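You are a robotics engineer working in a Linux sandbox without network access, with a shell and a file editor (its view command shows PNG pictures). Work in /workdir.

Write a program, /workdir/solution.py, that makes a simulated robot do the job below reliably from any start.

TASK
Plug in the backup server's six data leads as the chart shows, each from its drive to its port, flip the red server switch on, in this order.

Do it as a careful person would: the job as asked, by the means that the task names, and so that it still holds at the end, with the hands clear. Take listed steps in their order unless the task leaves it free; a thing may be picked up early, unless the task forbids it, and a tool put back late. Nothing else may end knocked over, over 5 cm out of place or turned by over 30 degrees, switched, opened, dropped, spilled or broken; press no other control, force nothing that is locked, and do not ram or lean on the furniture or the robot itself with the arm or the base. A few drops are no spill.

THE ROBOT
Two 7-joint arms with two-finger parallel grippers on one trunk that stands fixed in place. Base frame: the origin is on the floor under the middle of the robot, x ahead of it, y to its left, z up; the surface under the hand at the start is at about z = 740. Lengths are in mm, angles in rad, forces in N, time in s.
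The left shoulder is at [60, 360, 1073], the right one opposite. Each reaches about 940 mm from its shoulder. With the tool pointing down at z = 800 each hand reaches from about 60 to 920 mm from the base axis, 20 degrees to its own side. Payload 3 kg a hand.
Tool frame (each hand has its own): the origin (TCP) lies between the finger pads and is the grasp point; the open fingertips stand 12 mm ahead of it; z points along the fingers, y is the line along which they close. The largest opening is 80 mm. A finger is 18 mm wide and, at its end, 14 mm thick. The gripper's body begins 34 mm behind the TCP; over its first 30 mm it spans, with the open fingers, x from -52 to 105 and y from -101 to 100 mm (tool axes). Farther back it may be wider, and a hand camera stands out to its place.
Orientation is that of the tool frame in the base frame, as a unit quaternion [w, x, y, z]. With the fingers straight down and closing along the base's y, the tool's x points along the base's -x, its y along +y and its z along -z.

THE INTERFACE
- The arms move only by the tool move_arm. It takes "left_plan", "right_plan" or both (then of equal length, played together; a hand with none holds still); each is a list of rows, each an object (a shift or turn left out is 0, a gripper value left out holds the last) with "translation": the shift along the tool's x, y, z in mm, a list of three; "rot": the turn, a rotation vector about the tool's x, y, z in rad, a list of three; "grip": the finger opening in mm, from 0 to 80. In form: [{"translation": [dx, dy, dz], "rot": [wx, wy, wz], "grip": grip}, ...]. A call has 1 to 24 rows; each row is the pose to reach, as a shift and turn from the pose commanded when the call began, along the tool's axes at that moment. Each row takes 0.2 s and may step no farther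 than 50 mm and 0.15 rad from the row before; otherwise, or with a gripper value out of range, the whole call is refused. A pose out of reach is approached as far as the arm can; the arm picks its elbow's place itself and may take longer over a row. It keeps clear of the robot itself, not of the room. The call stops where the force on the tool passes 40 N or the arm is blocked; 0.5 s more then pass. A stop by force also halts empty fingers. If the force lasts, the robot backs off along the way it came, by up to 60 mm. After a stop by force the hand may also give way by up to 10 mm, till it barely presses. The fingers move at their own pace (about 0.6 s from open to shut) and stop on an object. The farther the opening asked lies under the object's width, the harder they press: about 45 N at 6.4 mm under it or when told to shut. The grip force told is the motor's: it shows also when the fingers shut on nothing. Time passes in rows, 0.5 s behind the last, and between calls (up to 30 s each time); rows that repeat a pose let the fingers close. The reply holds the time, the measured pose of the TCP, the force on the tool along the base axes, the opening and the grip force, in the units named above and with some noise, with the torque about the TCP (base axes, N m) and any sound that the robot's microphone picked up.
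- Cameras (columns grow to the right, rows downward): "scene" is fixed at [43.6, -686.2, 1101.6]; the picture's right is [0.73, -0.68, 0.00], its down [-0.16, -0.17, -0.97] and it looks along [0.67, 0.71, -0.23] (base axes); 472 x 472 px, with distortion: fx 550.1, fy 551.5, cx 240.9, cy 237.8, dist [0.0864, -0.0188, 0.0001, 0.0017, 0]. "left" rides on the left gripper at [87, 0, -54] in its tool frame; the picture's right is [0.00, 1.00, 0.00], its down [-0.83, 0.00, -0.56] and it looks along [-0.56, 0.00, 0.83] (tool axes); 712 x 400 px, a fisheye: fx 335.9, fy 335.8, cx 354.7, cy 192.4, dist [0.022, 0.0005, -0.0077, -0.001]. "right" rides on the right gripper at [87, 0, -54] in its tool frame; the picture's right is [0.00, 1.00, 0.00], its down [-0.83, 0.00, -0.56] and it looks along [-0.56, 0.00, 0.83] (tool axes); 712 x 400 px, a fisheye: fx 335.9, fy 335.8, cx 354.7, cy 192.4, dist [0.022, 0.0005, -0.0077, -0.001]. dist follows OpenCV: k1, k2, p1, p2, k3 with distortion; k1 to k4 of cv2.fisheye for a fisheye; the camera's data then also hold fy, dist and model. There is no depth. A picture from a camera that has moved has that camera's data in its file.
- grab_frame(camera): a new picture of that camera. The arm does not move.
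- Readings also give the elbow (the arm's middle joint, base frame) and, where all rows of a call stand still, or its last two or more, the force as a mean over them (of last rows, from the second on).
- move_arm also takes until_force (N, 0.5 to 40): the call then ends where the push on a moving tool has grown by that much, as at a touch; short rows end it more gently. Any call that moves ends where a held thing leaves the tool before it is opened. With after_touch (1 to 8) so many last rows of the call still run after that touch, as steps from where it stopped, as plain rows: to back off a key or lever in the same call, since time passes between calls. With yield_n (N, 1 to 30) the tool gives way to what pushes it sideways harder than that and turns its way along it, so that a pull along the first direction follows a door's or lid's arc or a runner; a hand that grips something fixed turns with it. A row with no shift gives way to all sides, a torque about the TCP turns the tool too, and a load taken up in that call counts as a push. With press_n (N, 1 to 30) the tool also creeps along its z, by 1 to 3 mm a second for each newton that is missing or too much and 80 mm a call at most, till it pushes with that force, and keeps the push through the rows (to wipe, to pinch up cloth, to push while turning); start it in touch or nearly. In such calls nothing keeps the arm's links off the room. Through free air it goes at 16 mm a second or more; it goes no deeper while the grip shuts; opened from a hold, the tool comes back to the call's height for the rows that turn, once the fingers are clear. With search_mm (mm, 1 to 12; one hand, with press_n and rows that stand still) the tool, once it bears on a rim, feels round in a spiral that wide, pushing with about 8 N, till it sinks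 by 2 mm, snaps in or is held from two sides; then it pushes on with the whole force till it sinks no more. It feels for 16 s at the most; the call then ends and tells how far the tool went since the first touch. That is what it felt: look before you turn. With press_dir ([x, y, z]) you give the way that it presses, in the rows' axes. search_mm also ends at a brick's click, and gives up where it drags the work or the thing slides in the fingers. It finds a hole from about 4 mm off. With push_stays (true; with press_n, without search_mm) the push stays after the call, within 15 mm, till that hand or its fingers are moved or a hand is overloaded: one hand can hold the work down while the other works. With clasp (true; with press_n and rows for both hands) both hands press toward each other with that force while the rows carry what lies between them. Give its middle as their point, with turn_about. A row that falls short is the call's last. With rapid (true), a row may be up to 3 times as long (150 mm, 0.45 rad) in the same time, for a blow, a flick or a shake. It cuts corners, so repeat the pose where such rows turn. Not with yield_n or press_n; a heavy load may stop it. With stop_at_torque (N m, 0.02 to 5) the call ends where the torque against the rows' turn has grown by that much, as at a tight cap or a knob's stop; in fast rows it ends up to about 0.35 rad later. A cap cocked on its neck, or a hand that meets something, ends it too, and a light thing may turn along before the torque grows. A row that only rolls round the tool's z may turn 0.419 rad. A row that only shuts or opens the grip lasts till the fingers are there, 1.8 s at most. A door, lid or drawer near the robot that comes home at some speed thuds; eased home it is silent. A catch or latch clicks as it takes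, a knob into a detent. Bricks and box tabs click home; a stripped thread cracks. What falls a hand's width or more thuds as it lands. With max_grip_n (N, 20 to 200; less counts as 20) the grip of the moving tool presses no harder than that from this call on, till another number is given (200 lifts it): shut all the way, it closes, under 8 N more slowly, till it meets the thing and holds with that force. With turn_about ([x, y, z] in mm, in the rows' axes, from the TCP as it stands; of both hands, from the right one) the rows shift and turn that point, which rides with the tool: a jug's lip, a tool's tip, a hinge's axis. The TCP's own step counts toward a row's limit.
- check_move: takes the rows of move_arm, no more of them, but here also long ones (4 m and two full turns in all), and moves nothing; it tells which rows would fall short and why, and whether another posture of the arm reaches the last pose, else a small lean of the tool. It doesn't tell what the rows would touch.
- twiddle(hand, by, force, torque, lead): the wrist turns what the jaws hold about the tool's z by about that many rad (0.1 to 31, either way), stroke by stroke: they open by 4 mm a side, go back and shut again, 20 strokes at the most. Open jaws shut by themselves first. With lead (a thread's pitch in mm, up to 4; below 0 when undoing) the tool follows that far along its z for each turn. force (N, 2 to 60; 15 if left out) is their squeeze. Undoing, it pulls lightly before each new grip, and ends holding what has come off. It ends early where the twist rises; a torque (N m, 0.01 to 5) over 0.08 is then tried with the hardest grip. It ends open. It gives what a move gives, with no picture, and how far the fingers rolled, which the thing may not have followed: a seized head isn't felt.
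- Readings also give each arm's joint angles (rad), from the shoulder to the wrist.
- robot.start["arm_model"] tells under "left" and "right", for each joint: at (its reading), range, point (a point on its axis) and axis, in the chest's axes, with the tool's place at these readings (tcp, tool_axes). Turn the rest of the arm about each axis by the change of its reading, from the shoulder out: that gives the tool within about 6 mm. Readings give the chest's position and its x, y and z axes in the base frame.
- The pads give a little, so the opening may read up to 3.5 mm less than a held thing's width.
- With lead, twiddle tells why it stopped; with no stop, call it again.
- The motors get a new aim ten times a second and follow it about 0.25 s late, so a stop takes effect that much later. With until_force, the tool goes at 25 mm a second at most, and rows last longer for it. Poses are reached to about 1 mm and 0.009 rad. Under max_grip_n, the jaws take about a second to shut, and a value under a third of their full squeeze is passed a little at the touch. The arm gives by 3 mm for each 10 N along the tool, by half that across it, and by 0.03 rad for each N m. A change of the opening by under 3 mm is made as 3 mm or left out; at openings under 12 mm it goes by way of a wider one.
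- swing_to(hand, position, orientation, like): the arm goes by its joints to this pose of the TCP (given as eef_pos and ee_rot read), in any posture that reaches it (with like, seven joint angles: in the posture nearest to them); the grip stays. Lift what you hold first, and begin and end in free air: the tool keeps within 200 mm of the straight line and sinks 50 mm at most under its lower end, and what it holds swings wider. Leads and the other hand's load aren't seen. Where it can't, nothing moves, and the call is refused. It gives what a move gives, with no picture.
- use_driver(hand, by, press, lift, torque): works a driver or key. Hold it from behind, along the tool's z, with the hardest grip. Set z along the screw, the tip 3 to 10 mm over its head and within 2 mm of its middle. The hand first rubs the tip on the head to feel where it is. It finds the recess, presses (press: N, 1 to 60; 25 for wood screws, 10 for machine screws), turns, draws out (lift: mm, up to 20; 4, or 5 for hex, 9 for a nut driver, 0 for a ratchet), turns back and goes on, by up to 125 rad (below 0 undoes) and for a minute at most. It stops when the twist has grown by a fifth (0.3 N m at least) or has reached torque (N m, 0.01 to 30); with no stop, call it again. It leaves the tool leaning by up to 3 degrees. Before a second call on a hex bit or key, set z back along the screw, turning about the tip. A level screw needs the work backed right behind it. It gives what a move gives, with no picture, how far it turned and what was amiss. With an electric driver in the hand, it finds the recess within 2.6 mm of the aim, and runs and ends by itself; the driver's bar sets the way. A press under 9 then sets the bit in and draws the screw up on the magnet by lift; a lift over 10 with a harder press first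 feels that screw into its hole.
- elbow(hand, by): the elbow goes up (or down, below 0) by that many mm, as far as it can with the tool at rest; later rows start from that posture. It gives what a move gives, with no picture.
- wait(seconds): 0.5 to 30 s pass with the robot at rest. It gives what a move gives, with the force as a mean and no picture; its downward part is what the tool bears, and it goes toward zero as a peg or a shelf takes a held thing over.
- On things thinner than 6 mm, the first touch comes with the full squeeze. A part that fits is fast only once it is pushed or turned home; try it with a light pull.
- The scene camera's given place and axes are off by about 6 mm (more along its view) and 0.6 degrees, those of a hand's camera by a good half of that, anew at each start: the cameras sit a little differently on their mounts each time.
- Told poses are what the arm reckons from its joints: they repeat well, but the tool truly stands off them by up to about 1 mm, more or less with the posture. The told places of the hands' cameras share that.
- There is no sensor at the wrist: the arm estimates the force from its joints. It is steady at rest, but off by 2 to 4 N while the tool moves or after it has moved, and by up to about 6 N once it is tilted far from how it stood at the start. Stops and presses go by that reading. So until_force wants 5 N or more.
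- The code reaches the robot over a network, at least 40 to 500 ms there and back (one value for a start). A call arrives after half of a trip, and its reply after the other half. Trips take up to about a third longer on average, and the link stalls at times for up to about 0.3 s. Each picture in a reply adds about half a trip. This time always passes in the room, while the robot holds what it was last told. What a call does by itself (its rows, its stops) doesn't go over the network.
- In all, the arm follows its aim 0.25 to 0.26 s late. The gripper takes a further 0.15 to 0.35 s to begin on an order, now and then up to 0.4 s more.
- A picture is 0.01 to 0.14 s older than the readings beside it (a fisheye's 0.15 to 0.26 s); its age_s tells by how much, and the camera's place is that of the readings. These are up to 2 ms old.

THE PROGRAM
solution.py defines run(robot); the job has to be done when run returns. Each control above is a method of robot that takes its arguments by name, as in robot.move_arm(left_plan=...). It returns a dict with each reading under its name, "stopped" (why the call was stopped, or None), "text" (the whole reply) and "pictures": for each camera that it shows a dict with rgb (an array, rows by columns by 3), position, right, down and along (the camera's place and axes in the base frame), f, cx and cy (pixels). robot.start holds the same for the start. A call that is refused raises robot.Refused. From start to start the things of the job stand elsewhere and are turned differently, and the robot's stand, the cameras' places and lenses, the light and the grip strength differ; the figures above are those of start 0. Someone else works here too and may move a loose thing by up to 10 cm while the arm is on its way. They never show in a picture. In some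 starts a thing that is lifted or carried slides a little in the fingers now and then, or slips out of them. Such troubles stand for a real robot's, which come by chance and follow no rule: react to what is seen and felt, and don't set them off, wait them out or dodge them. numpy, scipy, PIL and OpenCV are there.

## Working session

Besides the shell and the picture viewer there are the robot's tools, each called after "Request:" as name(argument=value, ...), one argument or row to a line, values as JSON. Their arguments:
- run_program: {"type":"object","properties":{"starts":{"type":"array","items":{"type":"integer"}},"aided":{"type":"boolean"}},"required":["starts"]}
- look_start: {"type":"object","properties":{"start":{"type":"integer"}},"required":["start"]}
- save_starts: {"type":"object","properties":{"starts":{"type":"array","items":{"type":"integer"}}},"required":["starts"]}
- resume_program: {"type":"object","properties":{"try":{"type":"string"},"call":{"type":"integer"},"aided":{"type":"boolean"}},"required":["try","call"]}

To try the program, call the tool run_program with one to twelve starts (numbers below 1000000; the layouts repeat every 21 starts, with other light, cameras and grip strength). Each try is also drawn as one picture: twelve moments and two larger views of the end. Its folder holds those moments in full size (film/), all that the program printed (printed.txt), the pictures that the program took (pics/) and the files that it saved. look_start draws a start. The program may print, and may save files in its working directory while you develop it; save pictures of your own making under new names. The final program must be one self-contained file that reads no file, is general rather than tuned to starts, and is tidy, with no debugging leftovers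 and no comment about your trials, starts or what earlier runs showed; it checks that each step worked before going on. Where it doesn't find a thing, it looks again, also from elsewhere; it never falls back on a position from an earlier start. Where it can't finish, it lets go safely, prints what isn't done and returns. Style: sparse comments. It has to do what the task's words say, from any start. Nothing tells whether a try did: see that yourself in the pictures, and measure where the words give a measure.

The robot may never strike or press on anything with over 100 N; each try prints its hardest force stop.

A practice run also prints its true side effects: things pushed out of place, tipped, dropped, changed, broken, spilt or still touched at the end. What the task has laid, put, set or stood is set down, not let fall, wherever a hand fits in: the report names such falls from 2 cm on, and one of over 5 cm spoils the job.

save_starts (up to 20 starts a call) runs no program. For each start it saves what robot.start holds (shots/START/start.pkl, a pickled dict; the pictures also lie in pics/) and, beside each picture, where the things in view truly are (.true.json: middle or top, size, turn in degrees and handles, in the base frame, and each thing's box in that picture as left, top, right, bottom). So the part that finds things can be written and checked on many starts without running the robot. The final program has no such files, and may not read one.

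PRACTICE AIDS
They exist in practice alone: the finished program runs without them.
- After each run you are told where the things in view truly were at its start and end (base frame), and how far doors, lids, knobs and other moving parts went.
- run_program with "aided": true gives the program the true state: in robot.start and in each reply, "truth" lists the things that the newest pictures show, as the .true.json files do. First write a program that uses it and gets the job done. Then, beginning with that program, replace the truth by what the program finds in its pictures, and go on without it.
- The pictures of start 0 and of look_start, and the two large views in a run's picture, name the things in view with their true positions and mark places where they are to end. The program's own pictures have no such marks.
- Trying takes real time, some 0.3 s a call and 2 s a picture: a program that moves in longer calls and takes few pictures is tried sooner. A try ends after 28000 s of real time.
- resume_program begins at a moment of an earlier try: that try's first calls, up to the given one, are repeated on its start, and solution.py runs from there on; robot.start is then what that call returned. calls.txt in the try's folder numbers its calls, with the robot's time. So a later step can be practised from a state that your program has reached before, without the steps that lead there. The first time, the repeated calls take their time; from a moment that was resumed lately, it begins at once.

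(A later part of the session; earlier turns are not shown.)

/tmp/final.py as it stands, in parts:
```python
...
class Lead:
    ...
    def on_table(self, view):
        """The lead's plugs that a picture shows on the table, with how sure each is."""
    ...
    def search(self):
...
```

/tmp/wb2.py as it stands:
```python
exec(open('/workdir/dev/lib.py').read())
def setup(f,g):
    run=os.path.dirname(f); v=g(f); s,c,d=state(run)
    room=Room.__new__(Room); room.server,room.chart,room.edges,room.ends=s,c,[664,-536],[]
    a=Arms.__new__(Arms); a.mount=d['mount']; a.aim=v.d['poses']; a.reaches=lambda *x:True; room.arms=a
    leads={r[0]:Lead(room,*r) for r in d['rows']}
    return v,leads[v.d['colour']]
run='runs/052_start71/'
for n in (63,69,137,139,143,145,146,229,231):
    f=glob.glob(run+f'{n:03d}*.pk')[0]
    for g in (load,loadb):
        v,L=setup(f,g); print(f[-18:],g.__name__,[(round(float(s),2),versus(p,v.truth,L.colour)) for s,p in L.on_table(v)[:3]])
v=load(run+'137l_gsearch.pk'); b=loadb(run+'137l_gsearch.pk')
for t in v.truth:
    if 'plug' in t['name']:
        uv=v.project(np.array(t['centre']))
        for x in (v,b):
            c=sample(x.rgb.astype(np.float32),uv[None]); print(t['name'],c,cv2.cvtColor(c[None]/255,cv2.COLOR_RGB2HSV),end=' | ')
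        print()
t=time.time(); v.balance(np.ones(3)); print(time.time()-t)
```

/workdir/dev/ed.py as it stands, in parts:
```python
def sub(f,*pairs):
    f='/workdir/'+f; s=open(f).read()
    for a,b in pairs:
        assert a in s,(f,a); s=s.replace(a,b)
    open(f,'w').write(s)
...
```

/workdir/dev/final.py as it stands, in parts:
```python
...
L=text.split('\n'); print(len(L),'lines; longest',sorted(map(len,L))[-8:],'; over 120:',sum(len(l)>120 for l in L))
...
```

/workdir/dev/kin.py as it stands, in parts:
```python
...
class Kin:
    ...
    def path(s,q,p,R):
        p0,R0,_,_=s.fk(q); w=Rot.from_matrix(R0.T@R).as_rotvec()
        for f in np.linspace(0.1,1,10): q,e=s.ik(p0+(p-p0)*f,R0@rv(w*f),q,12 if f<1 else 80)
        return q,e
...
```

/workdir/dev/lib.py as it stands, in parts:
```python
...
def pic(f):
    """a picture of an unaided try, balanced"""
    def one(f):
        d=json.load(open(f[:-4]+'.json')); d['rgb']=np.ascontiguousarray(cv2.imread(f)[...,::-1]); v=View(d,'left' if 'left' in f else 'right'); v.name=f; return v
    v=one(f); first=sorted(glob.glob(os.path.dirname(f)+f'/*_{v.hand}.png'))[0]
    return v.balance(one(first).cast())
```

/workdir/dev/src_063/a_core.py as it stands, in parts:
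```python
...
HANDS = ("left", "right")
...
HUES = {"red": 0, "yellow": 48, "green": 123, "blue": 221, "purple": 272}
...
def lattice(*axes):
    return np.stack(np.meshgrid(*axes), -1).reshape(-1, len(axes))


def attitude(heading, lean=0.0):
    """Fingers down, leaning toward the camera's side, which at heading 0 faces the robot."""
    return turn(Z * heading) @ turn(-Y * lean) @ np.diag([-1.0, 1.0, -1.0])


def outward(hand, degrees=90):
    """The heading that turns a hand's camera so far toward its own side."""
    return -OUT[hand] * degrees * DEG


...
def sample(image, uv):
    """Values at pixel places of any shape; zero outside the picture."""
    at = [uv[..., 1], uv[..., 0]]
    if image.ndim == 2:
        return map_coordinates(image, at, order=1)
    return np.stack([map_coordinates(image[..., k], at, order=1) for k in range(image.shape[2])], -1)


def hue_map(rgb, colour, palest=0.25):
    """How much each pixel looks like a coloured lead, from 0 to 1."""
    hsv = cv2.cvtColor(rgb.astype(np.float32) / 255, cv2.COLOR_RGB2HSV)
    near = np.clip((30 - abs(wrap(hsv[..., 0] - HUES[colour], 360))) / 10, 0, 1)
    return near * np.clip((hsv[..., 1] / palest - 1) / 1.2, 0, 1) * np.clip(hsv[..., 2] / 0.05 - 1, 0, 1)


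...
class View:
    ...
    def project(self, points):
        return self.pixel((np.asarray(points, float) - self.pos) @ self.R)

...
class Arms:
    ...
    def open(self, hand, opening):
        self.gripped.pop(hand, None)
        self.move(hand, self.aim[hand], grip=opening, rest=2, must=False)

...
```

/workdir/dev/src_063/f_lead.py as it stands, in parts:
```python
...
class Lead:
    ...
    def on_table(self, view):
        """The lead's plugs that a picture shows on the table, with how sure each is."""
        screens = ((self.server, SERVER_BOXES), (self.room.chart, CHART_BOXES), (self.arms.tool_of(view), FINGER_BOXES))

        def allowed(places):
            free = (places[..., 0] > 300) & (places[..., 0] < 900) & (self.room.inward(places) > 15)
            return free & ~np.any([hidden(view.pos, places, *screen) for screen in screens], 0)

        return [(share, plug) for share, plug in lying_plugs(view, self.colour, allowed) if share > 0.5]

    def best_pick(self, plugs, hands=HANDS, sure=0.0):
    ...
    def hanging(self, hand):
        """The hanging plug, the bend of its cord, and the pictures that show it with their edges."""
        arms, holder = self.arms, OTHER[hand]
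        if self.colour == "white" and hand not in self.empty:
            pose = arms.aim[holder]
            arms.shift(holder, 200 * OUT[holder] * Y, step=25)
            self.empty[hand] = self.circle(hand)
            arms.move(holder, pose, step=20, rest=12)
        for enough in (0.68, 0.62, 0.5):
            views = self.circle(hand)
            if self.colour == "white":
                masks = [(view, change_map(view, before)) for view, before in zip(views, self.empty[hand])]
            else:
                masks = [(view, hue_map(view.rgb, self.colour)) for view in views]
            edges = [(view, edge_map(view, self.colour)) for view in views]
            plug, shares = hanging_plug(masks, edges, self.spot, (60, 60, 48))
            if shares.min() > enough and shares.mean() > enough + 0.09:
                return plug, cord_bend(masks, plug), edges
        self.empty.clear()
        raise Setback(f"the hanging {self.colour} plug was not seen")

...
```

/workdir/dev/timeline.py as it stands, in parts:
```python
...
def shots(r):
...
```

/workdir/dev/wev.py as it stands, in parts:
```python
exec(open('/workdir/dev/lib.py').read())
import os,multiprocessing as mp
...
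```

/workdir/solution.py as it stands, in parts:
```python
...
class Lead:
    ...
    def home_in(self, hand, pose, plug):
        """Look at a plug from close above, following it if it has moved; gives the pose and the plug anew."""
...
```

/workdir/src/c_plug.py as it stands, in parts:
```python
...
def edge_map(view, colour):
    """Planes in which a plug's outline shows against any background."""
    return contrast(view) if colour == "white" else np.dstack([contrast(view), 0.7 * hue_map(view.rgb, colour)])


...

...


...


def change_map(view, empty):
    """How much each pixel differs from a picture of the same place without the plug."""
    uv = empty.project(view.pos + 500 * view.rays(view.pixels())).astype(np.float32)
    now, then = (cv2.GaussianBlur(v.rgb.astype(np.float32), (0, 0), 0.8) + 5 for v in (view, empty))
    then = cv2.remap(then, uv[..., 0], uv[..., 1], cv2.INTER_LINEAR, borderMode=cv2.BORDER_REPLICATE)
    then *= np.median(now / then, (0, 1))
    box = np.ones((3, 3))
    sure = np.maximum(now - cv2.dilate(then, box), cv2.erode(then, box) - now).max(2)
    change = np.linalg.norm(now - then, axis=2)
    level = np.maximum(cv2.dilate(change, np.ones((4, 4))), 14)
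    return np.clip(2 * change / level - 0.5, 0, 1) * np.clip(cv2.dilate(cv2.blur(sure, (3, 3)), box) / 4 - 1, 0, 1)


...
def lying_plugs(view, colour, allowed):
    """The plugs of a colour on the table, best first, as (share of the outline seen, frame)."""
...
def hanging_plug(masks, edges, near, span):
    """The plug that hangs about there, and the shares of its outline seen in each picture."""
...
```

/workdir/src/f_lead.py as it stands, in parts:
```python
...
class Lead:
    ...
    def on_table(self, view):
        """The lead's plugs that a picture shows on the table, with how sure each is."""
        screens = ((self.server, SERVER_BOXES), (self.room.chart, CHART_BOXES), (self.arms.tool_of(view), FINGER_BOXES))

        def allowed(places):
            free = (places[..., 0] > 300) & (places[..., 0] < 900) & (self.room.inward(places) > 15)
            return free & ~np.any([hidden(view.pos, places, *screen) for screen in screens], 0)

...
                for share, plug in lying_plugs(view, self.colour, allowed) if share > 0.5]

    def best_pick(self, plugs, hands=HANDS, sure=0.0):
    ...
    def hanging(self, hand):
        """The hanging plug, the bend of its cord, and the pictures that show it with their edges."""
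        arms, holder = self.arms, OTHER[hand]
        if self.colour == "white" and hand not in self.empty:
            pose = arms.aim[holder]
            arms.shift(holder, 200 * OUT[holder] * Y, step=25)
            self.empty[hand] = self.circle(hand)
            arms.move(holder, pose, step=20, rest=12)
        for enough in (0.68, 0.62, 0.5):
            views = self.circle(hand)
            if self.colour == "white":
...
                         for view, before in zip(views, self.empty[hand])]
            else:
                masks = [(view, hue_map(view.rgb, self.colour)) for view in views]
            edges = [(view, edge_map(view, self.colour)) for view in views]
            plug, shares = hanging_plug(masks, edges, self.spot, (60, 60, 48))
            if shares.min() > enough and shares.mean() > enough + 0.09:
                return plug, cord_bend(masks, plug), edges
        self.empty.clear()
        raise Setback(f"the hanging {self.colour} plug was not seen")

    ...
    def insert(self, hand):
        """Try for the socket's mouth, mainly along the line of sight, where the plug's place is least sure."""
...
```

View /workdir/v/a.png

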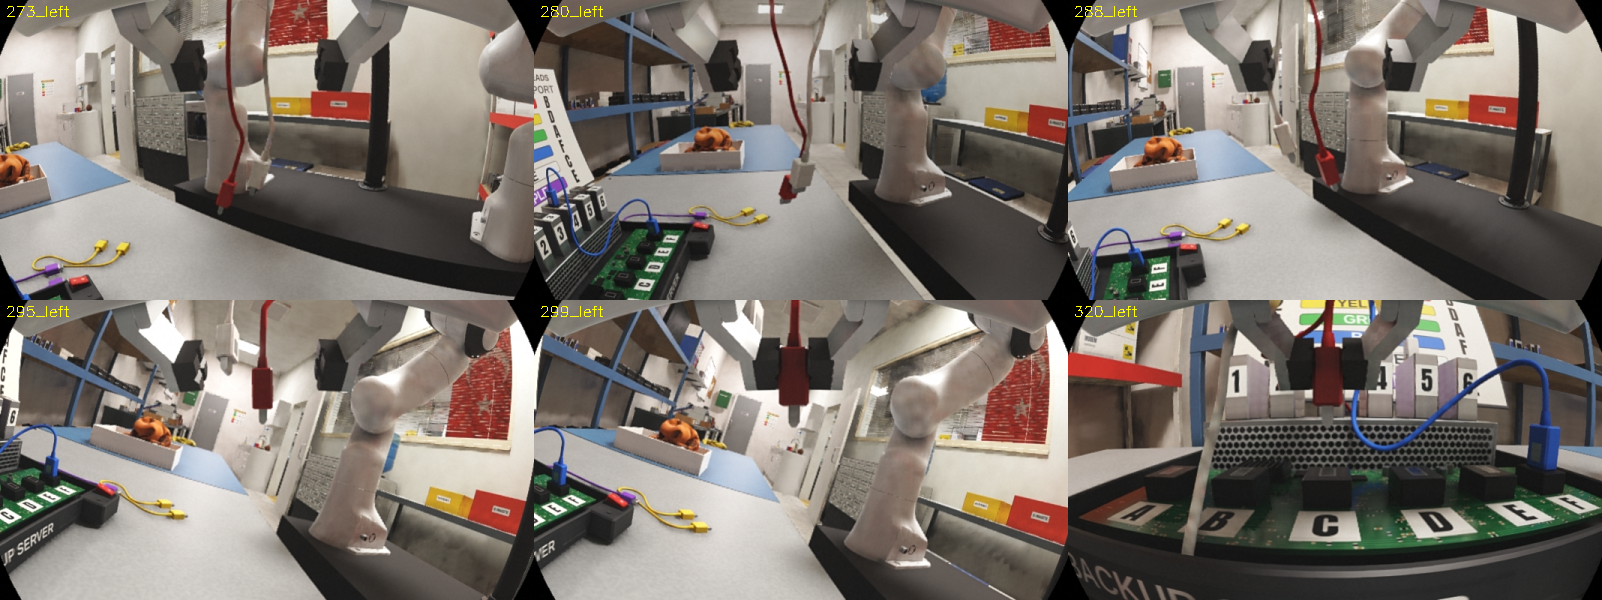

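```bash
cd /workdir && python3 - <<'E'
exec(open('dev/ed.py').read())
sub('src/c_plug.py',
('''def change_map(view, empty):
    """How much each pixel differs from a picture of the same place without the plug."""''',
'''def foreign_map(view, colour):
    """How much each pixel has the strong colour of another lead."""
    return np.max([hue_map(view.rgb, other, 0.35) for other in HUES if other != colour], 0)


def flanked(view, foreign, plug):
    """How far another lead runs along a lying plug, where the fingers would take it too, from 0 to 1."""
    strips = plug(lattice(np.outer([-1, 1], np.arange(9, 17)).ravel(), [-4], np.arange(-12, 13, 3)))
    return sample(foreign, view.project(strips)).reshape(16, -1).max(0).mean()


def change_map(view, empty):
    """How much each pixel differs from a picture of the same place without the plug."""'''))
sub('src/f_lead.py',
('''        return [(share, plug) for share, plug in lying_plugs(view, self.colour, allowed) if share > 0.5]
''','''        foreign = foreign_map(view, self.colour)
        return [(share * (1 - 0.2 * flanked(view, foreign, plug)), plug)
                for share, plug in lying_plugs(view, self.colour, allowed) if share > 0.5]
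'''),
('''                masks = [(view, change_map(view, before)) for view, before in zip(views, self.empty[hand])]
''','''                masks = [(view, change_map(view, before) * (1 - foreign_map(view, self.colour)))
                         for view, before in zip(views, self.empty[hand])]
'''))
E
grep -n "^def lattice" -A4 src/a_core.py
cat > /tmp/t236.py <<'E'
exec(open('/workdir/dev/lib.py').read())
P=lambda n:pic(f'runs/063_start236/pics/{n}.png')
for n in ('168_left','181_left','188_left','191_left'):
    v=P(n); fm=foreign_map(v,'white')
    print(n,[(round(float(s),2),round(float(flanked(v,fm,p)),2),p.origin.round().tolist()) for s,p in lying_plugs(v,'white',lambda p:(p[...,1]>140)&(p[...,0]>400)&(p[...,0]<600)&(p[...,1]<300)) if s>0.5])
for h,E,sets in (('right',(205,208,211),((217,220,223),(226,229,233),(236,239,242))),('left',(262,265,268),((273,276,280),(285,288,291)))):
    em=[P(f'{n}_{h}') for n in E]
    for s in sets:
        vs=[P(f'{n}_{h}') for n in s]; edges=[(v,edge_map(v,'white')) for v in vs]; out=[]
        for k in (0,1):
            masks=[(v,change_map(v,e)*(1-k*foreign_map(v,'white'))) for v,e in zip(vs,em)]
            plug,sh=hanging_plug(masks,edges,np.array([400.,0,930]),(60,60,48))
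            red=np.mean([sample(foreign_map(v,'white'),v.project(plug.origin[None])) for v in vs])
            out.append(f'{plug.origin.round()} {sh} red {red:.1f}')
        print(h,s,*out,sep=' | ')
E
cat > /tmp/twh.py <<'E'
exec(open('/workdir/dev/lib.py').read())
sys.path.insert(0,'/workdir/dev'); from timeline import shots
for r in sorted(glob.glob('runs/063_*'))[int(sys.argv[1])::2]:
    if '236' in r: continue
    S=shots(r); ps=[i for i,(k,f,t) in enumerate(S) if k=='P' and S[i+1][0]=='P']
    seg=S[ps[2]:ps[3]]
    for h in HANDS:
        o=[f for k,f,t in seg if k=='o' and h in f]
        if len(o)<6: continue
        em=[pic(f[:-5]+'.png') for f in o[:3]]; vs=[pic(f[:-5]+'.png') for f in o[-3:]]
        A=sum(np.eye(3)-np.outer(v.along,v.along) for v in vs) if hasattr(vs[0],'along') else None
        spot=np.array([np.mean([v.pos[0] for v in vs])-195*np.mean([attitude(outward(h,d))[0,0] for d in (146,123,100)]),0,930])
        edges=[(v,edge_map(v,'white')) for v in vs]; res=[]
        for k in (0,1):
            res.append(hanging_plug([(v,change_map(v,e)*(1-k*foreign_map(v,'white'))) for v,e in zip(vs,em)],edges,spot,(60,60,48)))
        print(r[-3:],h,f'moved {np.linalg.norm(res[0][0].origin-res[1][0].origin):.2f}',res[0][1],res[1][1],flush=True)
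E
export OMP_NUM_THREADS=1; (timeout 150 python3 /tmp/t236.py; timeout 100 python3 /tmp/twh.py 1) > /tmp/o1.txt 2>&1 & timeout 200 python3 /tmp/twh.py 0 > /tmp/o0.txt 2>&1; wait; cat /tmp/o1.txt /tmp/o0.txt
```

```text
43:def lattice(*axes):
44-    return np.stack(np.meshgrid(*axes), -1).reshape(-1, len(axes))
45-
46-
47-def attitude(heading, lean=0.0):
168_left [(0.72, 0.0, [472.0, 212.0, 746.0]), (0.69, 0.82, [496.0, 171.0, 746.0])]
181_left [(0.9, 0.0, [470.0, 209.0, 746.0]), (0.81, 0.84, [494.0, 168.0, 746.0]), (0.75, 0.76, [534.0, 183.0, 746.0]), (0.62, 0.5, [553.0, 189.0, 746.0])]
188_left [(0.66, 1.0, [494.0, 171.0, 746.0]), (0.6, 0.0, [475.0, 214.0, 746.0]), (0.51, 0.0, [572.0, 260.0, 758.0])]
191_left [(0.73, 0.0, [595.0, 256.0, 746.0]), (0.7, 0.0, [471.0, 209.0, 746.0]), (0.69, 0.99, [495.0, 170.0, 746.0]), (0.59, 0.0, [540.0, 256.0, 758.0]), (0.53, 0.99, [532.0, 214.0, 746.0])]
right | (217, 220, 223) | [409.  27. 929.] [0.55 0.81 0.89] red 0.0 | [409.  27. 929.] [0.55 0.81 0.89] red 0.0
right | (226, 229, 233) | [405.  45. 922.] [0.34 0.45 0.68] red 0.0 | [408.  28. 929.] [0.65 0.84 0.83] red 0.0
right | (236, 239, 242) | [409.  28. 929.] [0.58 0.79 0.85] red 0.0 | [409.  28. 929.] [0.58 0.79 0.85] red 0.0
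left | (273, 276, 280) | [402. -44. 898.] [0.92 0.97 0.78] red 0.6 | [397.  -9. 923.] [0.7  0.78 0.91] red 0.0
left | (285, 288, 291) | [404.  -5. 930.] [0.84 0.89 0.9 ] red 0.7 | [433. -21. 955.] [0.73 0.76 0.85] red 0.0
233 left moved 0.00 [0.87 0.9  0.86] [0.87 0.9  0.86]
233 right moved 0.00 [0.75 0.78 0.75] [0.75 0.78 0.75]
235 left moved 0.00 [0.83 0.82 0.9 ] [0.83 0.82 0.9 ]
235 right moved 0.00 [0.8  0.92 0.87] [0.8  0.92 0.87]
237 left moved 0.00 [0.72 0.75 0.94] [0.72 0.75 0.94]
237 right moved 0.00 [0.9  0.98 0.96] [0.9  0.98 0.96]
239 left moved 0.00 [0.75 0.79 0.78] [0.75 0.79 0.78]
239 right moved 0.00 [0.92 0.91 0.93] [0.92 0.91 0.93]
241 left moved 0.00 [0.75 0.81 0.95] [0.75 0.81 0.95]
241 right moved 0.00 [0.85 0.85 0.91] [0.85 0.85 0.91]
252 left moved 0.00 [0.88 0.74 0.85] [0.88 0.74 0.85]
252 right moved 0.00 [0.79 0.67 0.72] [0.79 0.67 0.72]
232 left moved 0.00 [0.91 0.8  0.7 ] [0.91 0.8  0.7 ]
232 right moved 0.01 [0.86 0.76 0.95] [0.86 0.76 0.95]
234 left moved 0.00 [0.88 0.74 0.93] [0.88 0.74 0.93]
234 right moved 0.01 [0.84 0.98 0.95] [0.84 0.98 0.95]
238 left moved 0.00 [0.71 0.64 0.86] [0.71 0.64 0.86]
238 right moved 0.00 [0.94 0.86 0.89] [0.94 0.86 0.89]
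240 left moved 0.00 [0.82 0.73 0.9 ] [0.82 0.73 0.9 ]
240 right moved 0.00 [0.74 0.88 0.82] [0.74 0.88 0.82]
248 left moved 0.00 [0.9  0.85 0.92] [0.9  0.85 0.92]
248 right moved 0.00 [0.89 0.75 0.84] [0.89 0.75 0.84]
```

```bash
cd /workdir && cat > /tmp/fl.py <<'E'
exec(open('/workdir/dev/lib.py').read())
exec(open('/tmp/wb2.py').read().split("run='runs")[0].split('\n',1)[1])
import collections; out=collections.defaultdict(list); t0=time.time()
fs=sorted(glob.glob('runs/053_*/*home_in.pk')+glob.glob('runs/052_*/*home_in.pk')) if sys.argv[1]=='0' else sorted(glob.glob('runs/05[23]_*/*search.pk'))
for f in fs:
    if time.time()-t0>40: break
    try: v,L=setup(f,load if '053' in f else loadb)
    except Exception: continue
    fm=foreign_map(v,L.colour)
    for s,p in L.on_table(v)[:2]:
        if s>0.55: out[L.colour].append(flanked(v,fm,p))
for c,x in out.items(): x=np.array(x); print(sys.argv[1],c,len(x),'over 0.2:',(x>0.2).sum(),'over 0.6:',(x>0.6).sum())
E
export OMP_NUM_THREADS=1; python3 /tmp/fl.py 0 > /tmp/o0.txt 2>&1 & python3 /tmp/fl.py 1 > /tmp/o1.txt 2>&1; wait; cat /tmp/o0.txt /tmp/o1.txt
python3 dev/final.py | grep -v "^\[\"#" && python3 -c "import solution" && cp solution.py dev/solution_064.py && rm -rf dev/src_064 && cp -r src dev/src_064 && diff dev/solution_063.py solution.py; md5sum solution.py
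```

```text
0 blue 10 over 0.2: 0 over 0.6: 0
0 white 34 over 0.2: 0 over 0.6: 0
0 green 12 over 0.2: 0 over 0.6: 0
0 yellow 18 over 0.2: 0 over 0.6: 0
0 red 15 over 0.2: 0 over 0.6: 0
0 purple 12 over 0.2: 0 over 0.6: 0
1 blue 5 over 0.2: 0 over 0.6: 0
1 white 18 over 0.2: 0 over 0.6: 0
1 green 8 over 0.2: 0 over 0.6: 0
1 yellow 15 over 0.2: 0 over 0.6: 0
1 red 23 over 0.2: 0 over 0.6: 0
1 purple 15 over 0.2: 1 over 0.6: 0
once: ['__call__', 'run']
attr never read: set()
1675 lines; longest [119, 119, 119, 119, 119, 120, 120, 120] ; over 120: 0
[] 
697a698,708
> def foreign_map(view, colour):
>     """How much each pixel has the strong colour of another lead."""
>     return np.max([hue_map(view.rgb, other, 0.35) for other in HUES if other != colour], 0)
> 
> 
> def flanked(view, foreign, plug):
>     """How far another lead runs along a lying plug, where the fingers would take it too, from 0 to 1."""
>     strips = plug(lattice(np.outer([-1, 1], np.arange(9, 17)).ravel(), [-4], np.arange(-12, 13, 3)))
>     return sample(foreign, view.project(strips)).reshape(16, -1).max(0).mean()
> 
> 
1108c1119,1121
<         return [(share, plug) for share, plug in lying_plugs(view, self.colour, allowed) if share > 0.5]
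---
>         foreign = foreign_map(view, self.colour)
>         return [(share * (1 - 0.2 * flanked(view, foreign, plug)), plug)
>                 for share, plug in lying_plugs(view, self.colour, allowed) if share > 0.5]
1273c1286,1287
<                 masks = [(view, change_map(view, before)) for view, before in zip(views, self.empty[hand])]
---
>                 masks = [(view, change_map(view, before) * (1 - foreign_map(view, self.colour)))
>                          for view, before in zip(views, self.empty[hand])]
0730a8699b85d802757492b295a82899  solution.py
```

Request:
run_program(
  starts=[257,242,243,244,245,267,247,249,250,251,278],
)

```text
start 257: the program ran to its end; ended at 1396 s after 891 calls; force stops 1, the hardest at 44 N; side effects: none; picture: runs/064_start257/film.png
truly, at the start (base frame, mm): red data lead middle [542.0, 169.0, 743.0]; red plug middle [435.0, 154.0, 746.0], turned -73.0 degrees; red plug middle [449.0, 108.0, 746.0], turned -73.0 degrees; yellow data lead middle [535.0, -308.0, 743.0]; yellow plug middle [434.0, -275.0, 746.0], turned -53.0 degrees; yellow plug middle [463.0, -314.0, 746.0], turned -53.0 degrees; green data lead middle [598.0, 365.0, 743.0]; green plug middle [516.0, 437.0, 746.0], turned -119.0 degrees; green plug middle [493.0, 395.0, 746.0], turned -119.0 degrees; blue data lead middle [686.0, -485.0, 743.0]; blue plug middle [576.0, -485.0, 746.0], turned -77.0 degrees; blue plug middle [587.0, -532.0, 746.0], turned -77.0 degrees; white data lead middle [578.0, 243.0, 743.0]; white plug middle [474.0, 209.0, 746.0], turned -59.0 degrees; white plug middle [498.0, 168.0, 746.0], turned -59.0 degrees; purple data lead middle [675.0, -284.0, 743.0]
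truly, at the end (base frame, mm): red data lead middle [717.0, -28.0, 873.0]; red plug middle [623.0, -6.0, 792.0], turned 176.0 degrees; red plug middle [762.0, 30.0, 870.0], turned -2.0 degrees; yellow data lead middle [722.0, -79.0, 897.0]; yellow plug middle [621.0, -86.0, 792.0], turned -3.0 degrees; yellow plug middle [761.0, -10.0, 870.0], turned -3.0 degrees; green data lead middle [681.0, -54.0, 867.0]; green plug middle [760.0, -50.0, 870.0], turned 177.0 degrees; green plug middle [625.0, 34.0, 792.0], turned -4.0 degrees; blue data lead middle [691.0, -105.0, 838.0]; blue plug middle [759.0, -90.0, 870.0], turned -1.0 degrees; blue plug middle [618.0, -166.0, 792.0], turned 0.0 degrees; white data lead middle [728.0, -47.0, 875.0]; white plug middle [622.0, -46.0, 792.0], turned -180.0 degrees; white plug middle [758.0, -130.0, 870.0], turned -1.0 degrees; purple data lead middle [702.0, -99.0, 894.0]
All six leads are plugged in, and the server is on.

start 242: the program ran to its end; ended at 1150 s after 740 calls; force stops 0; side effects: none; picture: runs/064_start242/film.png
truly, at the start (base frame, mm): red data lead middle [536.0, 259.0, 743.0]; red plug middle [424.0, 277.0, 746.0], turned -67.0 degrees; red plug middle [443.0, 233.0, 746.0], turned -67.0 degrees; yellow data lead middle [516.0, -275.0, 743.0]; yellow plug middle [403.0, -265.0, 746.0], turned -60.0 degrees; yellow plug middle [427.0, -306.0, 746.0], turned -60.0 degrees; green data lead middle [540.0, 443.0, 743.0]; green plug middle [437.0, 408.0, 746.0], turned -58.0 degrees; green plug middle [462.0, 367.0, 746.0], turned -58.0 degrees; blue data lead middle [711.0, -403.0, 743.0]; blue plug middle [603.0, -423.0, 746.0], turned -67.0 degrees; blue plug middle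 [622.0, -467.0, 746.0], turned -67.0 degrees; white data lead middle [679.0, 322.0, 743.0]; white plug middle [570.0, 335.0, 746.0], turned -84.0 degrees; white plug middle [575.0, 287.0, 746.0], turned -84.0 degrees; purple data lead middle [676.0, -218.0, 743.0]
truly, at the end (base frame, mm): red data lead middle [565.0, 106.0, 899.0]; red plug middle [510.0, 56.0, 792.0], turned -3.0 degrees; red plug middle [651.0, 89.0, 870.0], turned 175.0 degrees; yellow data lead middle [598.0, -34.0, 876.0]; yellow plug middle [649.0, 49.0, 870.0], turned 176.0 degrees; yellow plug middle [506.0, -24.0, 792.0], turned -5.0 degrees; green data lead middle [588.0, 70.0, 854.0]; green plug middle [513.0, 96.0, 792.0], turned 178.0 degrees; green plug middle [646.0, 9.0, 870.0], turned 175.0 degrees; blue data lead middle [563.0, -11.0, 868.0]; blue plug middle [502.0, -103.0, 792.0], turned -2.0 degrees; blue plug middle [644.0, -31.0, 870.0], turned -1.0 degrees; white data lead middle [613.0, 12.0, 876.0]; white plug middle [509.0, 17.0, 792.0], turned 178.0 degrees; white plug middle [642.0, -71.0, 870.0], turned -2.0 degrees; purple data lead middle [595.0, -39.0, 881.0]
All six leads are plugged in, and the server is on.

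start 243: the program ran to its end; ended at 1281 s after 721 calls; force stops 0; side effects: none; picture: runs/064_start243/film.png
truly, at the start (base frame, mm): red data lead middle [678.0, 156.0, 743.0]; red plug middle [594.0, 225.0, 746.0], turned -117.0 degrees; red plug middle [572.0, 183.0, 746.0], turned -117.0 degrees; yellow data lead middle [577.0, -340.0, 743.0]; yellow plug middle [464.0, -339.0, 746.0], turned -57.0 degrees; yellow plug middle [490.0, -379.0, 746.0], turned -57.0 degrees; green data lead middle [516.0, 353.0, 743.0]; green plug middle [431.0, 421.0, 746.0], turned -112.0 degrees; green plug middle [409.0, 378.0, 746.0], turned -116.0 degrees; blue data lead middle [508.0, -429.0, 743.0]; blue plug middle [398.0, -438.0, 746.0], turned -73.0 degrees; blue plug middle [413.0, -484.0, 746.0], turned -73.0 degrees; white data lead middle [563.0, 332.0, 744.0]; white plug middle [455.0, 317.0, 746.0], turned -69.0 degrees; white plug middle [471.0, 271.0, 746.0], turned -71.0 degrees; purple data lead middle [681.0, -300.0, 743.0]
truly, at the end (base frame, mm): red data lead middle [656.0, -21.0, 870.0]; red plug middle [563.0, 4.0, 792.0], turned 175.0 degrees; red plug middle [704.0, 33.0, 870.0], turned -6.0 degrees; yellow data lead middle [657.0, -82.0, 880.0]; yellow plug middle [701.0, -7.0, 870.0], turned -7.0 degrees; yellow plug middle [557.0, -76.0, 792.0], turned -6.0 degrees; green data lead middle [639.0, -41.0, 865.0]; green plug middle [566.0, 44.0, 792.0], turned 173.0 degrees; green plug middle [698.0, -47.0, 870.0], turned -6.0 degrees; blue data lead middle [626.0, -98.0, 835.0]; blue plug middle [694.0, -87.0, 870.0], turned -3.0 degrees; blue plug middle [551.0, -155.0, 792.0], turned -3.0 degrees; white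 data lead middle [664.0, -37.0, 864.0]; white plug middle [560.0, -36.0, 792.0], turned 177.0 degrees; white plug middle [691.0, -126.0, 870.0], turned -3.0 degrees; purple data lead middle [644.0, -94.0, 884.0]
truly, parts that move: red server switch turns from 0 (shut) to 26 (open) degrees: -0 at the start, -0 to -0 on the way, -0 at the end
All six leads are plugged in, and the server is on.

start 244: the program ran to its end; ended at 1152 s after 727 calls; force stops 1, the hardest at 40 N; side effects: none; picture: runs/064_start244/film.png
truly, at the start (base frame, mm): red data lead middle [602.0, 91.0, 743.0]; red plug middle [519.0, 163.0, 746.0], turned -119.0 degrees; red plug middle [496.0, 121.0, 746.0], turned -119.0 degrees; yellow data lead middle [623.0, -396.0, 743.0]; yellow plug middle [518.0, -366.0, 746.0], turned -93.0 degrees; yellow plug middle [515.0, -414.0, 746.0], turned -93.0 degrees; green data lead middle [537.0, 353.0, 743.0]; green plug middle [433.0, 321.0, 746.0], turned -60.0 degrees; green plug middle [456.0, 279.0, 746.0], turned -60.0 degrees; blue data lead middle [739.0, -629.0, 743.0]; blue plug middle [670.0, -543.0, 746.0], turned -128.0 degrees; blue plug middle [640.0, -581.0, 746.0], turned -128.0 degrees; white data lead middle [718.0, 298.0, 743.0]; white plug middle [609.0, 287.0, 746.0], turned -72.0 degrees; white plug middle [624.0, 242.0, 746.0], turned -72.0 degrees; purple data lead middle [578.0, -228.0, 743.0]
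truly, at the end (base frame, mm): red data lead middle [755.0, -43.0, 885.0]; red plug middle [811.0, 25.0, 870.0], turned 177.0 degrees; red plug middle [672.0, -9.0, 792.0], turned -3.0 degrees; yellow data lead middle [764.0, -99.0, 875.0]; yellow plug middle [809.0, -15.0, 870.0], turned 176.0 degrees; yellow plug middle [668.0, -89.0, 792.0], turned -4.0 degrees; green data lead middle [729.0, -56.0, 878.0]; green plug middle [808.0, -54.0, 870.0], turned 176.0 degrees; green plug middle [673.0, 31.0, 792.0], turned -4.0 degrees; blue data lead middle [739.0, -108.0, 840.0]; blue plug middle [806.0, -94.0, 870.0], turned -2.0 degrees; blue plug middle [665.0, -169.0, 792.0], turned 0.0 degrees; white data lead middle [774.0, -50.0, 874.0]; white plug middle [670.0, -49.0, 792.0], turned 180.0 degrees; white plug middle [805.0, -134.0, 870.0], turned -1.0 degrees; purple data lead middle [745.0, -170.0, 845.0]
All six leads are plugged in, and the server is on.

start 245: the program ran to its end; ended at 1436 s after 795 calls; force stops 0; side effects: none; picture: runs/064_start245/film.png
truly, at the start (base frame, mm): red data lead middle [567.0, 102.0, 743.0]; red plug middle [459.0, 86.0, 746.0], turned -69.0 degrees; red plug middle [476.0, 41.0, 746.0], turned -69.0 degrees; yellow data lead middle [650.0, -378.0, 743.0]; yellow plug middle [542.0, -396.0, 746.0], turned -68.0 degrees; yellow plug middle [561.0, -441.0, 746.0], turned -68.0 degrees; green data lead middle [630.0, 280.0, 743.0]; green plug middle [541.0, 344.0, 746.0], turned -113.0 degrees; green plug middle [522.0, 300.0, 746.0], turned -113.0 degrees; blue data lead middle [552.0, -488.0, 743.0]; blue plug middle [443.0, -474.0, 746.0], turned -85.0 degrees; blue plug middle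 [448.0, -522.0, 746.0], turned -85.0 degrees; white data lead middle [665.0, 185.0, 743.0]; white plug middle [568.0, 235.0, 746.0], turned -105.0 degrees; white plug middle [556.0, 189.0, 746.0], turned -105.0 degrees; purple data lead middle [567.0, -260.0, 743.0]
truly, at the end (base frame, mm): red data lead middle [711.0, -31.0, 871.0]; red plug middle [661.0, -43.0, 792.0], turned -173.0 degrees; red plug middle [791.0, 18.0, 870.0], turned -172.0 degrees; yellow data lead middle [770.0, -113.0, 875.0]; yellow plug middle [798.0, -21.0, 870.0], turned -172.0 degrees; yellow plug middle [673.0, -121.0, 792.0], turned 8.0 degrees; green data lead middle [729.0, -78.0, 872.0]; green plug middle [803.0, -61.0, 870.0], turned -173.0 degrees; green plug middle [655.0, -3.0, 792.0], turned 7.0 degrees; blue data lead middle [747.0, -128.0, 840.0]; blue plug middle [810.0, -100.0, 870.0], turned 10.0 degrees; blue plug middle [686.0, -201.0, 792.0], turned 11.0 degrees; white data lead middle [770.0, -62.0, 874.0]; white plug middle [668.0, -82.0, 792.0], turned -169.0 degrees; white plug middle [817.0, -140.0, 870.0], turned 11.0 degrees; purple data lead middle [761.0, -118.0, 888.0]
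All six leads are plugged in, and the server is on.

start 267: the program ran to its end; ended at 1244 s after 729 calls; force stops 1, the hardest at 40 N; side effects: none; picture: runs/064_start267/film.png
truly, at the start (base frame, mm): red data lead middle [489.0, -10.0, 743.0]; red plug middle [412.0, 69.0, 746.0], turned -123.0 degrees; red plug middle [386.0, 29.0, 746.0], turned -123.0 degrees; yellow data lead middle [561.0, -418.0, 743.0]; yellow plug middle [460.0, -370.0, 746.0], turned -99.0 degrees; yellow plug middle [453.0, -425.0, 746.0], turned -106.0 degrees; green data lead middle [534.0, 318.0, 744.0]; green plug middle [443.0, 384.0, 746.0], turned -112.0 degrees; green plug middle [430.0, 337.0, 746.0], turned -113.0 degrees; blue data lead middle [537.0, -443.0, 744.0]; blue plug middle [434.0, -480.0, 746.0], turned -57.0 degrees; blue plug middle [460.0, -521.0, 746.0], turned -58.0 degrees; white data lead middle [565.0, 240.0, 744.0]; white plug middle [467.0, 283.0, 747.0], turned -94.0 degrees; white plug middle [454.0, 239.0, 746.0], turned -103.0 degrees; purple data lead middle [509.0, -263.0, 743.0]
truly, at the end (base frame, mm): red data lead middle [653.0, -55.0, 871.0]; red plug middle [602.0, -57.0, 792.0], turned 177.0 degrees; red plug middle [741.0, -21.0, 870.0], turned 178.0 degrees; yellow data lead middle [677.0, -99.0, 847.0]; yellow plug middle [600.0, -137.0, 792.0], turned 178.0 degrees; yellow plug middle [740.0, -61.0, 870.0], turned 177.0 degrees; green data lead middle [656.0, -104.0, 870.0]; green plug middle [739.0, -101.0, 870.0], turned 178.0 degrees; green plug middle [603.0, -17.0, 792.0], turned -4.0 degrees; blue data lead middle [664.0, -124.0, 863.0]; blue plug middle [597.0, -217.0, 792.0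], turned 0.0 degrees; blue plug middle [738.0, -141.0, 870.0], turned -1.0 degrees; white data lead middle [706.0, -97.0, 873.0]; white plug middle [601.0, -97.0, 792.0], turned -180.0 degrees; white plug middle [737.0, -181.0, 870.0], turned -2.0 degrees; purple data lead middle [687.0, -152.0, 901.0]
All six leads are plugged in, and the server is on.

start 247: the program ran to its end; ended at 1175 s after 704 calls; force stops 0; side effects: none; picture: runs/064_start247/film.png
truly, at the start (base frame, mm): red data lead middle [725.0, 141.0, 744.0]; red plug middle [618.0, 167.0, 746.0], turned -91.0 degrees; red plug middle [618.0, 119.0, 746.0], turned -90.0 degrees; yellow data lead middle [564.0, -380.0, 743.0]; yellow plug middle [457.0, -360.0, 746.0], turned -88.0 degrees; yellow plug middle [458.0, -407.0, 746.0], turned -88.0 degrees; green data lead middle [659.0, 289.0, 743.0]; green plug middle [566.0, 347.0, 746.0], turned -109.0 degrees; green plug middle [550.0, 302.0, 746.0], turned -110.0 degrees; blue data lead middle [796.0, -565.0, 743.0]; blue plug middle [711.0, -497.0, 746.0], turned -116.0 degrees; blue plug middle [690.0, -540.0, 746.0], turned -116.0 degrees; white data lead middle [652.0, 184.0, 743.0]; white plug middle [543.0, 185.0, 746.0], turned -79.0 degrees; white plug middle [553.0, 138.0, 746.0], turned -79.0 degrees; purple data lead middle [672.0, -318.0, 743.0]
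truly, at the end (base frame, mm): red data lead middle [636.0, -42.0, 901.0]; red plug middle [685.0, 31.0, 870.0], turned -177.0 degrees; red plug middle [549.0, -17.0, 792.0], turned -177.0 degrees; yellow data lead middle [651.0, -98.0, 875.0]; yellow plug middle [687.0, -10.0, 870.0], turned -177.0 degrees; yellow plug middle [555.0, -97.0, 792.0], turned 2.0 degrees; green data lead middle [612.0, -59.0, 877.0]; green plug middle [690.0, -49.0, 870.0], turned -179.0 degrees; green plug middle [547.0, 23.0, 792.0], turned 1.0 degrees; blue data lead middle [627.0, -110.0, 841.0]; blue plug middle [692.0, -89.0, 870.0], turned 4.0 degrees; blue plug middle [559.0, -177.0, 792.0], turned 5.0 degrees; white data lead middle [655.0, -47.0, 874.0]; white plug middle [552.0, -57.0, 792.0], turned -175.0 degrees; white plug middle [695.0, -129.0, 870.0], turned 3.0 degrees; purple data lead middle [631.0, -105.0, 901.0]
truly, parts that move: red server switch turns from 0 (shut) to 26 (open) degrees: -0 at the start, -0 to -0 on the way, -0 at the end
All six leads are plugged in, and the server is on.

start 249: the program ran to its end; ended at 1110 s after 699 calls; force stops 0; side effects: none; picture: runs/064_start249/film.png
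truly, at the start (base frame, mm): red data lead middle [665.0, 176.0, 743.0]; red plug middle [566.0, 222.0, 746.0], turned -103.0 degrees; red plug middle [556.0, 176.0, 746.0], turned -103.0 degrees; yellow data lead middle [726.0, -412.0, 743.0]; yellow plug middle [642.0, -342.0, 746.0], turned -117.0 degrees; yellow plug middle [620.0, -385.0, 746.0], turned -117.0 degrees; green data lead middle [568.0, 239.0, 743.0]; green plug middle [462.0, 267.0, 746.0], turned -92.0 degrees; green plug middle [460.0, 219.0, 746.0], turned -92.0 degrees; blue data lead middle [597.0, -563.0, 743.0]; blue plug middle [525.0, -481.0, 746.0], turned -126.0 degrees; blue plug middle [497.0, -519.0, 746.0], turned -126.0 degrees; white data lead middle [672.0, 287.0, 743.0]; white plug middle [573.0, 334.0, 746.0], turned -103.0 degrees; white plug middle [562.0, 288.0, 746.0], turned -103.0 degrees; purple data lead middle [614.0, -234.0, 743.0]
truly, at the end (base frame, mm): red data lead middle [653.0, 29.0, 839.0]; red plug middle [576.0, -2.0, 792.0], turned -179.0 degrees; red plug middle [713.0, 42.0, 870.0], turned -179.0 degrees; yellow data lead middle [673.0, -85.0, 876.0]; yellow plug middle [714.0, 2.0, 870.0], turned -179.0 degrees; yellow plug middle [578.0, -82.0, 792.0], turned 1.0 degrees; green data lead middle [649.0, 0.0, 847.0]; green plug middle [575.0, 38.0, 792.0], turned -178.0 degrees; green plug middle [715.0, -38.0, 870.0], turned 180.0 degrees; blue data lead middle [650.0, -96.0, 841.0]; blue plug middle [716.0, -78.0, 870.0], turned 2.0 degrees; blue plug middle [580.0, -162.0, 792.0], turned 3.0 degrees; white data lead middle [683.0, -38.0, 875.0]; white plug middle [577.0, -42.0, 792.0], turned -177.0 degrees; white plug middle [717.0, -118.0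, 870.0], turned 2.0 degrees; purple data lead middle [656.0, -88.0, 902.0]
All six leads are plugged in, and the server is on.

start 250: the program ran to its end; ended at 1472 s after 795 calls; force stops 0; side effects: none; picture: runs/064_start250/film.png
truly, at the start (base frame, mm): red data lead middle [817.0, 166.0, 743.0]; red plug middle [708.0, 174.0, 746.0], turned -81.0 degrees; red plug middle [715.0, 127.0, 746.0], turned -82.0 degrees; yellow data lead middle [768.0, -401.0, 743.0]; yellow plug middle [657.0, -386.0, 746.0], turned -80.0 degrees; yellow plug middle [665.0, -433.0, 746.0], turned -80.0 degrees; green data lead middle [620.0, 313.0, 743.0]; green plug middle [532.0, 255.0, 746.0], turned -51.0 degrees; green plug middle [562.0, 217.0, 746.0], turned -51.0 degrees; blue data lead middle [599.0, -505.0, 743.0]; blue plug middle [505.0, -449.0, 746.0], turned -108.0 degrees; blue plug middle [490.0, -494.0, 746.0], turned -108.0 degrees; white data lead middle [738.0, 225.0, 743.0]; white plug middle [652.0, 282.0, 746.0], turned -122.0 degrees; white plug middle [627.0, 242.0, 746.0], turned -122.0 degrees; purple data lead middle [864.0, -293.0, 743.0]
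truly, at the end (base frame, mm): red data lead middle [723.0, -44.0, 881.0]; red plug middle [777.0, 19.0, 870.0], turned 174.0 degrees; red plug middle [636.0, -8.0, 792.0], turned -6.0 degrees; yellow data lead middle [684.0, -8.0, 862.0]; yellow plug middle [628.0, -87.0, 792.0], turned -6.0 degrees; yellow plug middle [772.0, -21.0, 870.0], turned 175.0 degrees; green data lead middle [688.0, -64.0, 867.0]; green plug middle [769.0, -60.0, 870.0], turned 174.0 degrees; green plug middle [640.0, 32.0, 792.0], turned 173.0 degrees; blue data lead middle [688.0, -77.0, 864.0]; blue plug middle [621.0, -167.0, 792.0], turned -4.0 degrees; blue plug middle [766.0, -100.0, 870.0], turned -4.0 degrees; white data lead middle [734.0, -51.0, 863.0]; white plug middle [632.0, -48.0, 792.0], turned 177.0 degrees; white plug middle [762.0, -139.0, 870.0], turned -5.0 degrees; purple data lead middle [713.0, -107.0, 883.0]
All six leads are plugged in, and the server is on.

start 251: the program ran to its end; ended at 1125 s after 676 calls; force stops 0; side effects: none; picture: runs/064_start251/film.png
truly, at the start (base frame, mm): red data lead middle [589.0, 104.0, 743.0]; red plug middle [486.0, 66.0, 746.0], turned -57.0 degrees; red plug middle [512.0, 26.0, 746.0], turned -57.0 degrees; yellow data lead middle [557.0, -263.0, 743.0]; yellow plug middle [448.0, -293.0, 746.0], turned -60.0 degrees; yellow plug middle [478.0, -337.0, 746.0], turned -62.0 degrees; green data lead middle [644.0, 324.0, 743.0]; green plug middle [548.0, 377.0, 746.0], turned -106.0 degrees; green plug middle [534.0, 330.0, 746.0], turned -106.0 degrees; blue data lead middle [628.0, -393.0, 743.0]; blue plug middle [526.0, -432.0, 746.0], turned -56.0 degrees; blue plug middle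 [553.0, -472.0, 746.0], turned -56.0 degrees; white data lead middle [823.0, 276.0, 743.0]; white plug middle [714.0, 280.0, 746.0], turned -80.0 degrees; white plug middle [722.0, 233.0, 746.0], turned -80.0 degrees; purple data lead middle [559.0, -224.0, 745.0]
truly, at the end (base frame, mm): red data lead middle [767.0, -40.0, 874.0]; red plug middle [827.0, 26.0, 870.0], turned 176.0 degrees; red plug middle [687.0, -6.0, 792.0], turned -3.0 degrees; yellow data lead middle [788.0, -92.0, 877.0]; yellow plug middle [824.0, -15.0, 870.0], turned 175.0 degrees; yellow plug middle [683.0, -87.0, 792.0], turned -5.0 degrees; green data lead middle [756.0, -52.0, 853.0]; green plug middle [822.0, -54.0, 870.0], turned 175.0 degrees; green plug middle [689.0, 33.0, 792.0], turned -5.0 degrees; blue data lead middle [751.0, -109.0, 835.0]; blue plug middle [819.0, -94.0, 870.0], turned -2.0 degrees; blue plug middle [678.0, -167.0, 792.0], turned -1.0 degrees; white data lead middle [758.0, -93.0, 839.0]; white plug middle [818.0, -134.0, 870.0], turned -1.0 degrees; white plug middle [685.0, -47.0, 792.0], turned -4.0 degrees; purple data lead middle [767.0, -102.0, 887.0]
All six leads are plugged in, and the server is on.

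start 278: the program ran to its end; ended at 1220 s after 729 calls; force stops 2, the hardest at 40 N; side effects: none; picture: runs/064_start278/film.png
truly, at the start (base frame, mm): red data lead middle [542.0, 169.0, 743.0]; red plug middle [435.0, 154.0, 746.0], turned -73.0 degrees; red plug middle [449.0, 108.0, 746.0], turned -73.0 degrees; yellow data lead middle [535.0, -308.0, 743.0]; yellow plug middle [434.0, -275.0, 746.0], turned -53.0 degrees; yellow plug middle [463.0, -314.0, 746.0], turned -53.0 degrees; green data lead middle [598.0, 365.0, 743.0]; green plug middle [516.0, 437.0, 746.0], turned -119.0 degrees; green plug middle [493.0, 395.0, 746.0], turned -119.0 degrees; blue data lead middle [686.0, -485.0, 743.0]; blue plug middle [576.0, -485.0, 746.0], turned -77.0 degrees; blue plug middle [587.0, -532.0, 746.0], turned -77.0 degrees; white data lead middle [578.0, 243.0, 743.0]; white plug middle [474.0, 209.0, 746.0], turned -59.0 degrees; white plug middle [498.0, 168.0, 746.0], turned -59.0 degrees; purple data lead middle [675.0, -284.0, 743.0]
truly, at the end (base frame, mm): red data lead middle [718.0, -28.0, 872.0]; red plug middle [623.0, -6.0, 792.0], turned 178.0 degrees; red plug middle [762.0, 30.0, 870.0], turned -3.0 degrees; yellow data lead middle [714.0, -88.0, 882.0]; yellow plug middle [761.0, -10.0, 870.0], turned -4.0 degrees; yellow plug middle [621.0, -86.0, 792.0], turned -3.0 degrees; green data lead middle [689.0, -54.0, 866.0]; green plug middle [761.0, -50.0, 870.0], turned 177.0 degrees; green plug middle [625.0, 34.0, 792.0], turned -4.0 degrees; blue data lead middle [692.0, -105.0, 836.0]; blue plug middle [759.0, -90.0, 870.0], turned 0.0 degrees; blue plug middle [618.0, -166.0, 792.0], turned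 0.0 degrees; white data lead middle [724.0, -46.0, 877.0]; white plug middle [622.0, -46.0, 792.0], turned -180.0 degrees; white plug middle [757.0, -130.0, 870.0], turned -2.0 degrees; purple data lead middle [710.0, -100.0, 882.0]
All six leads are plugged in, and the server is on.
```

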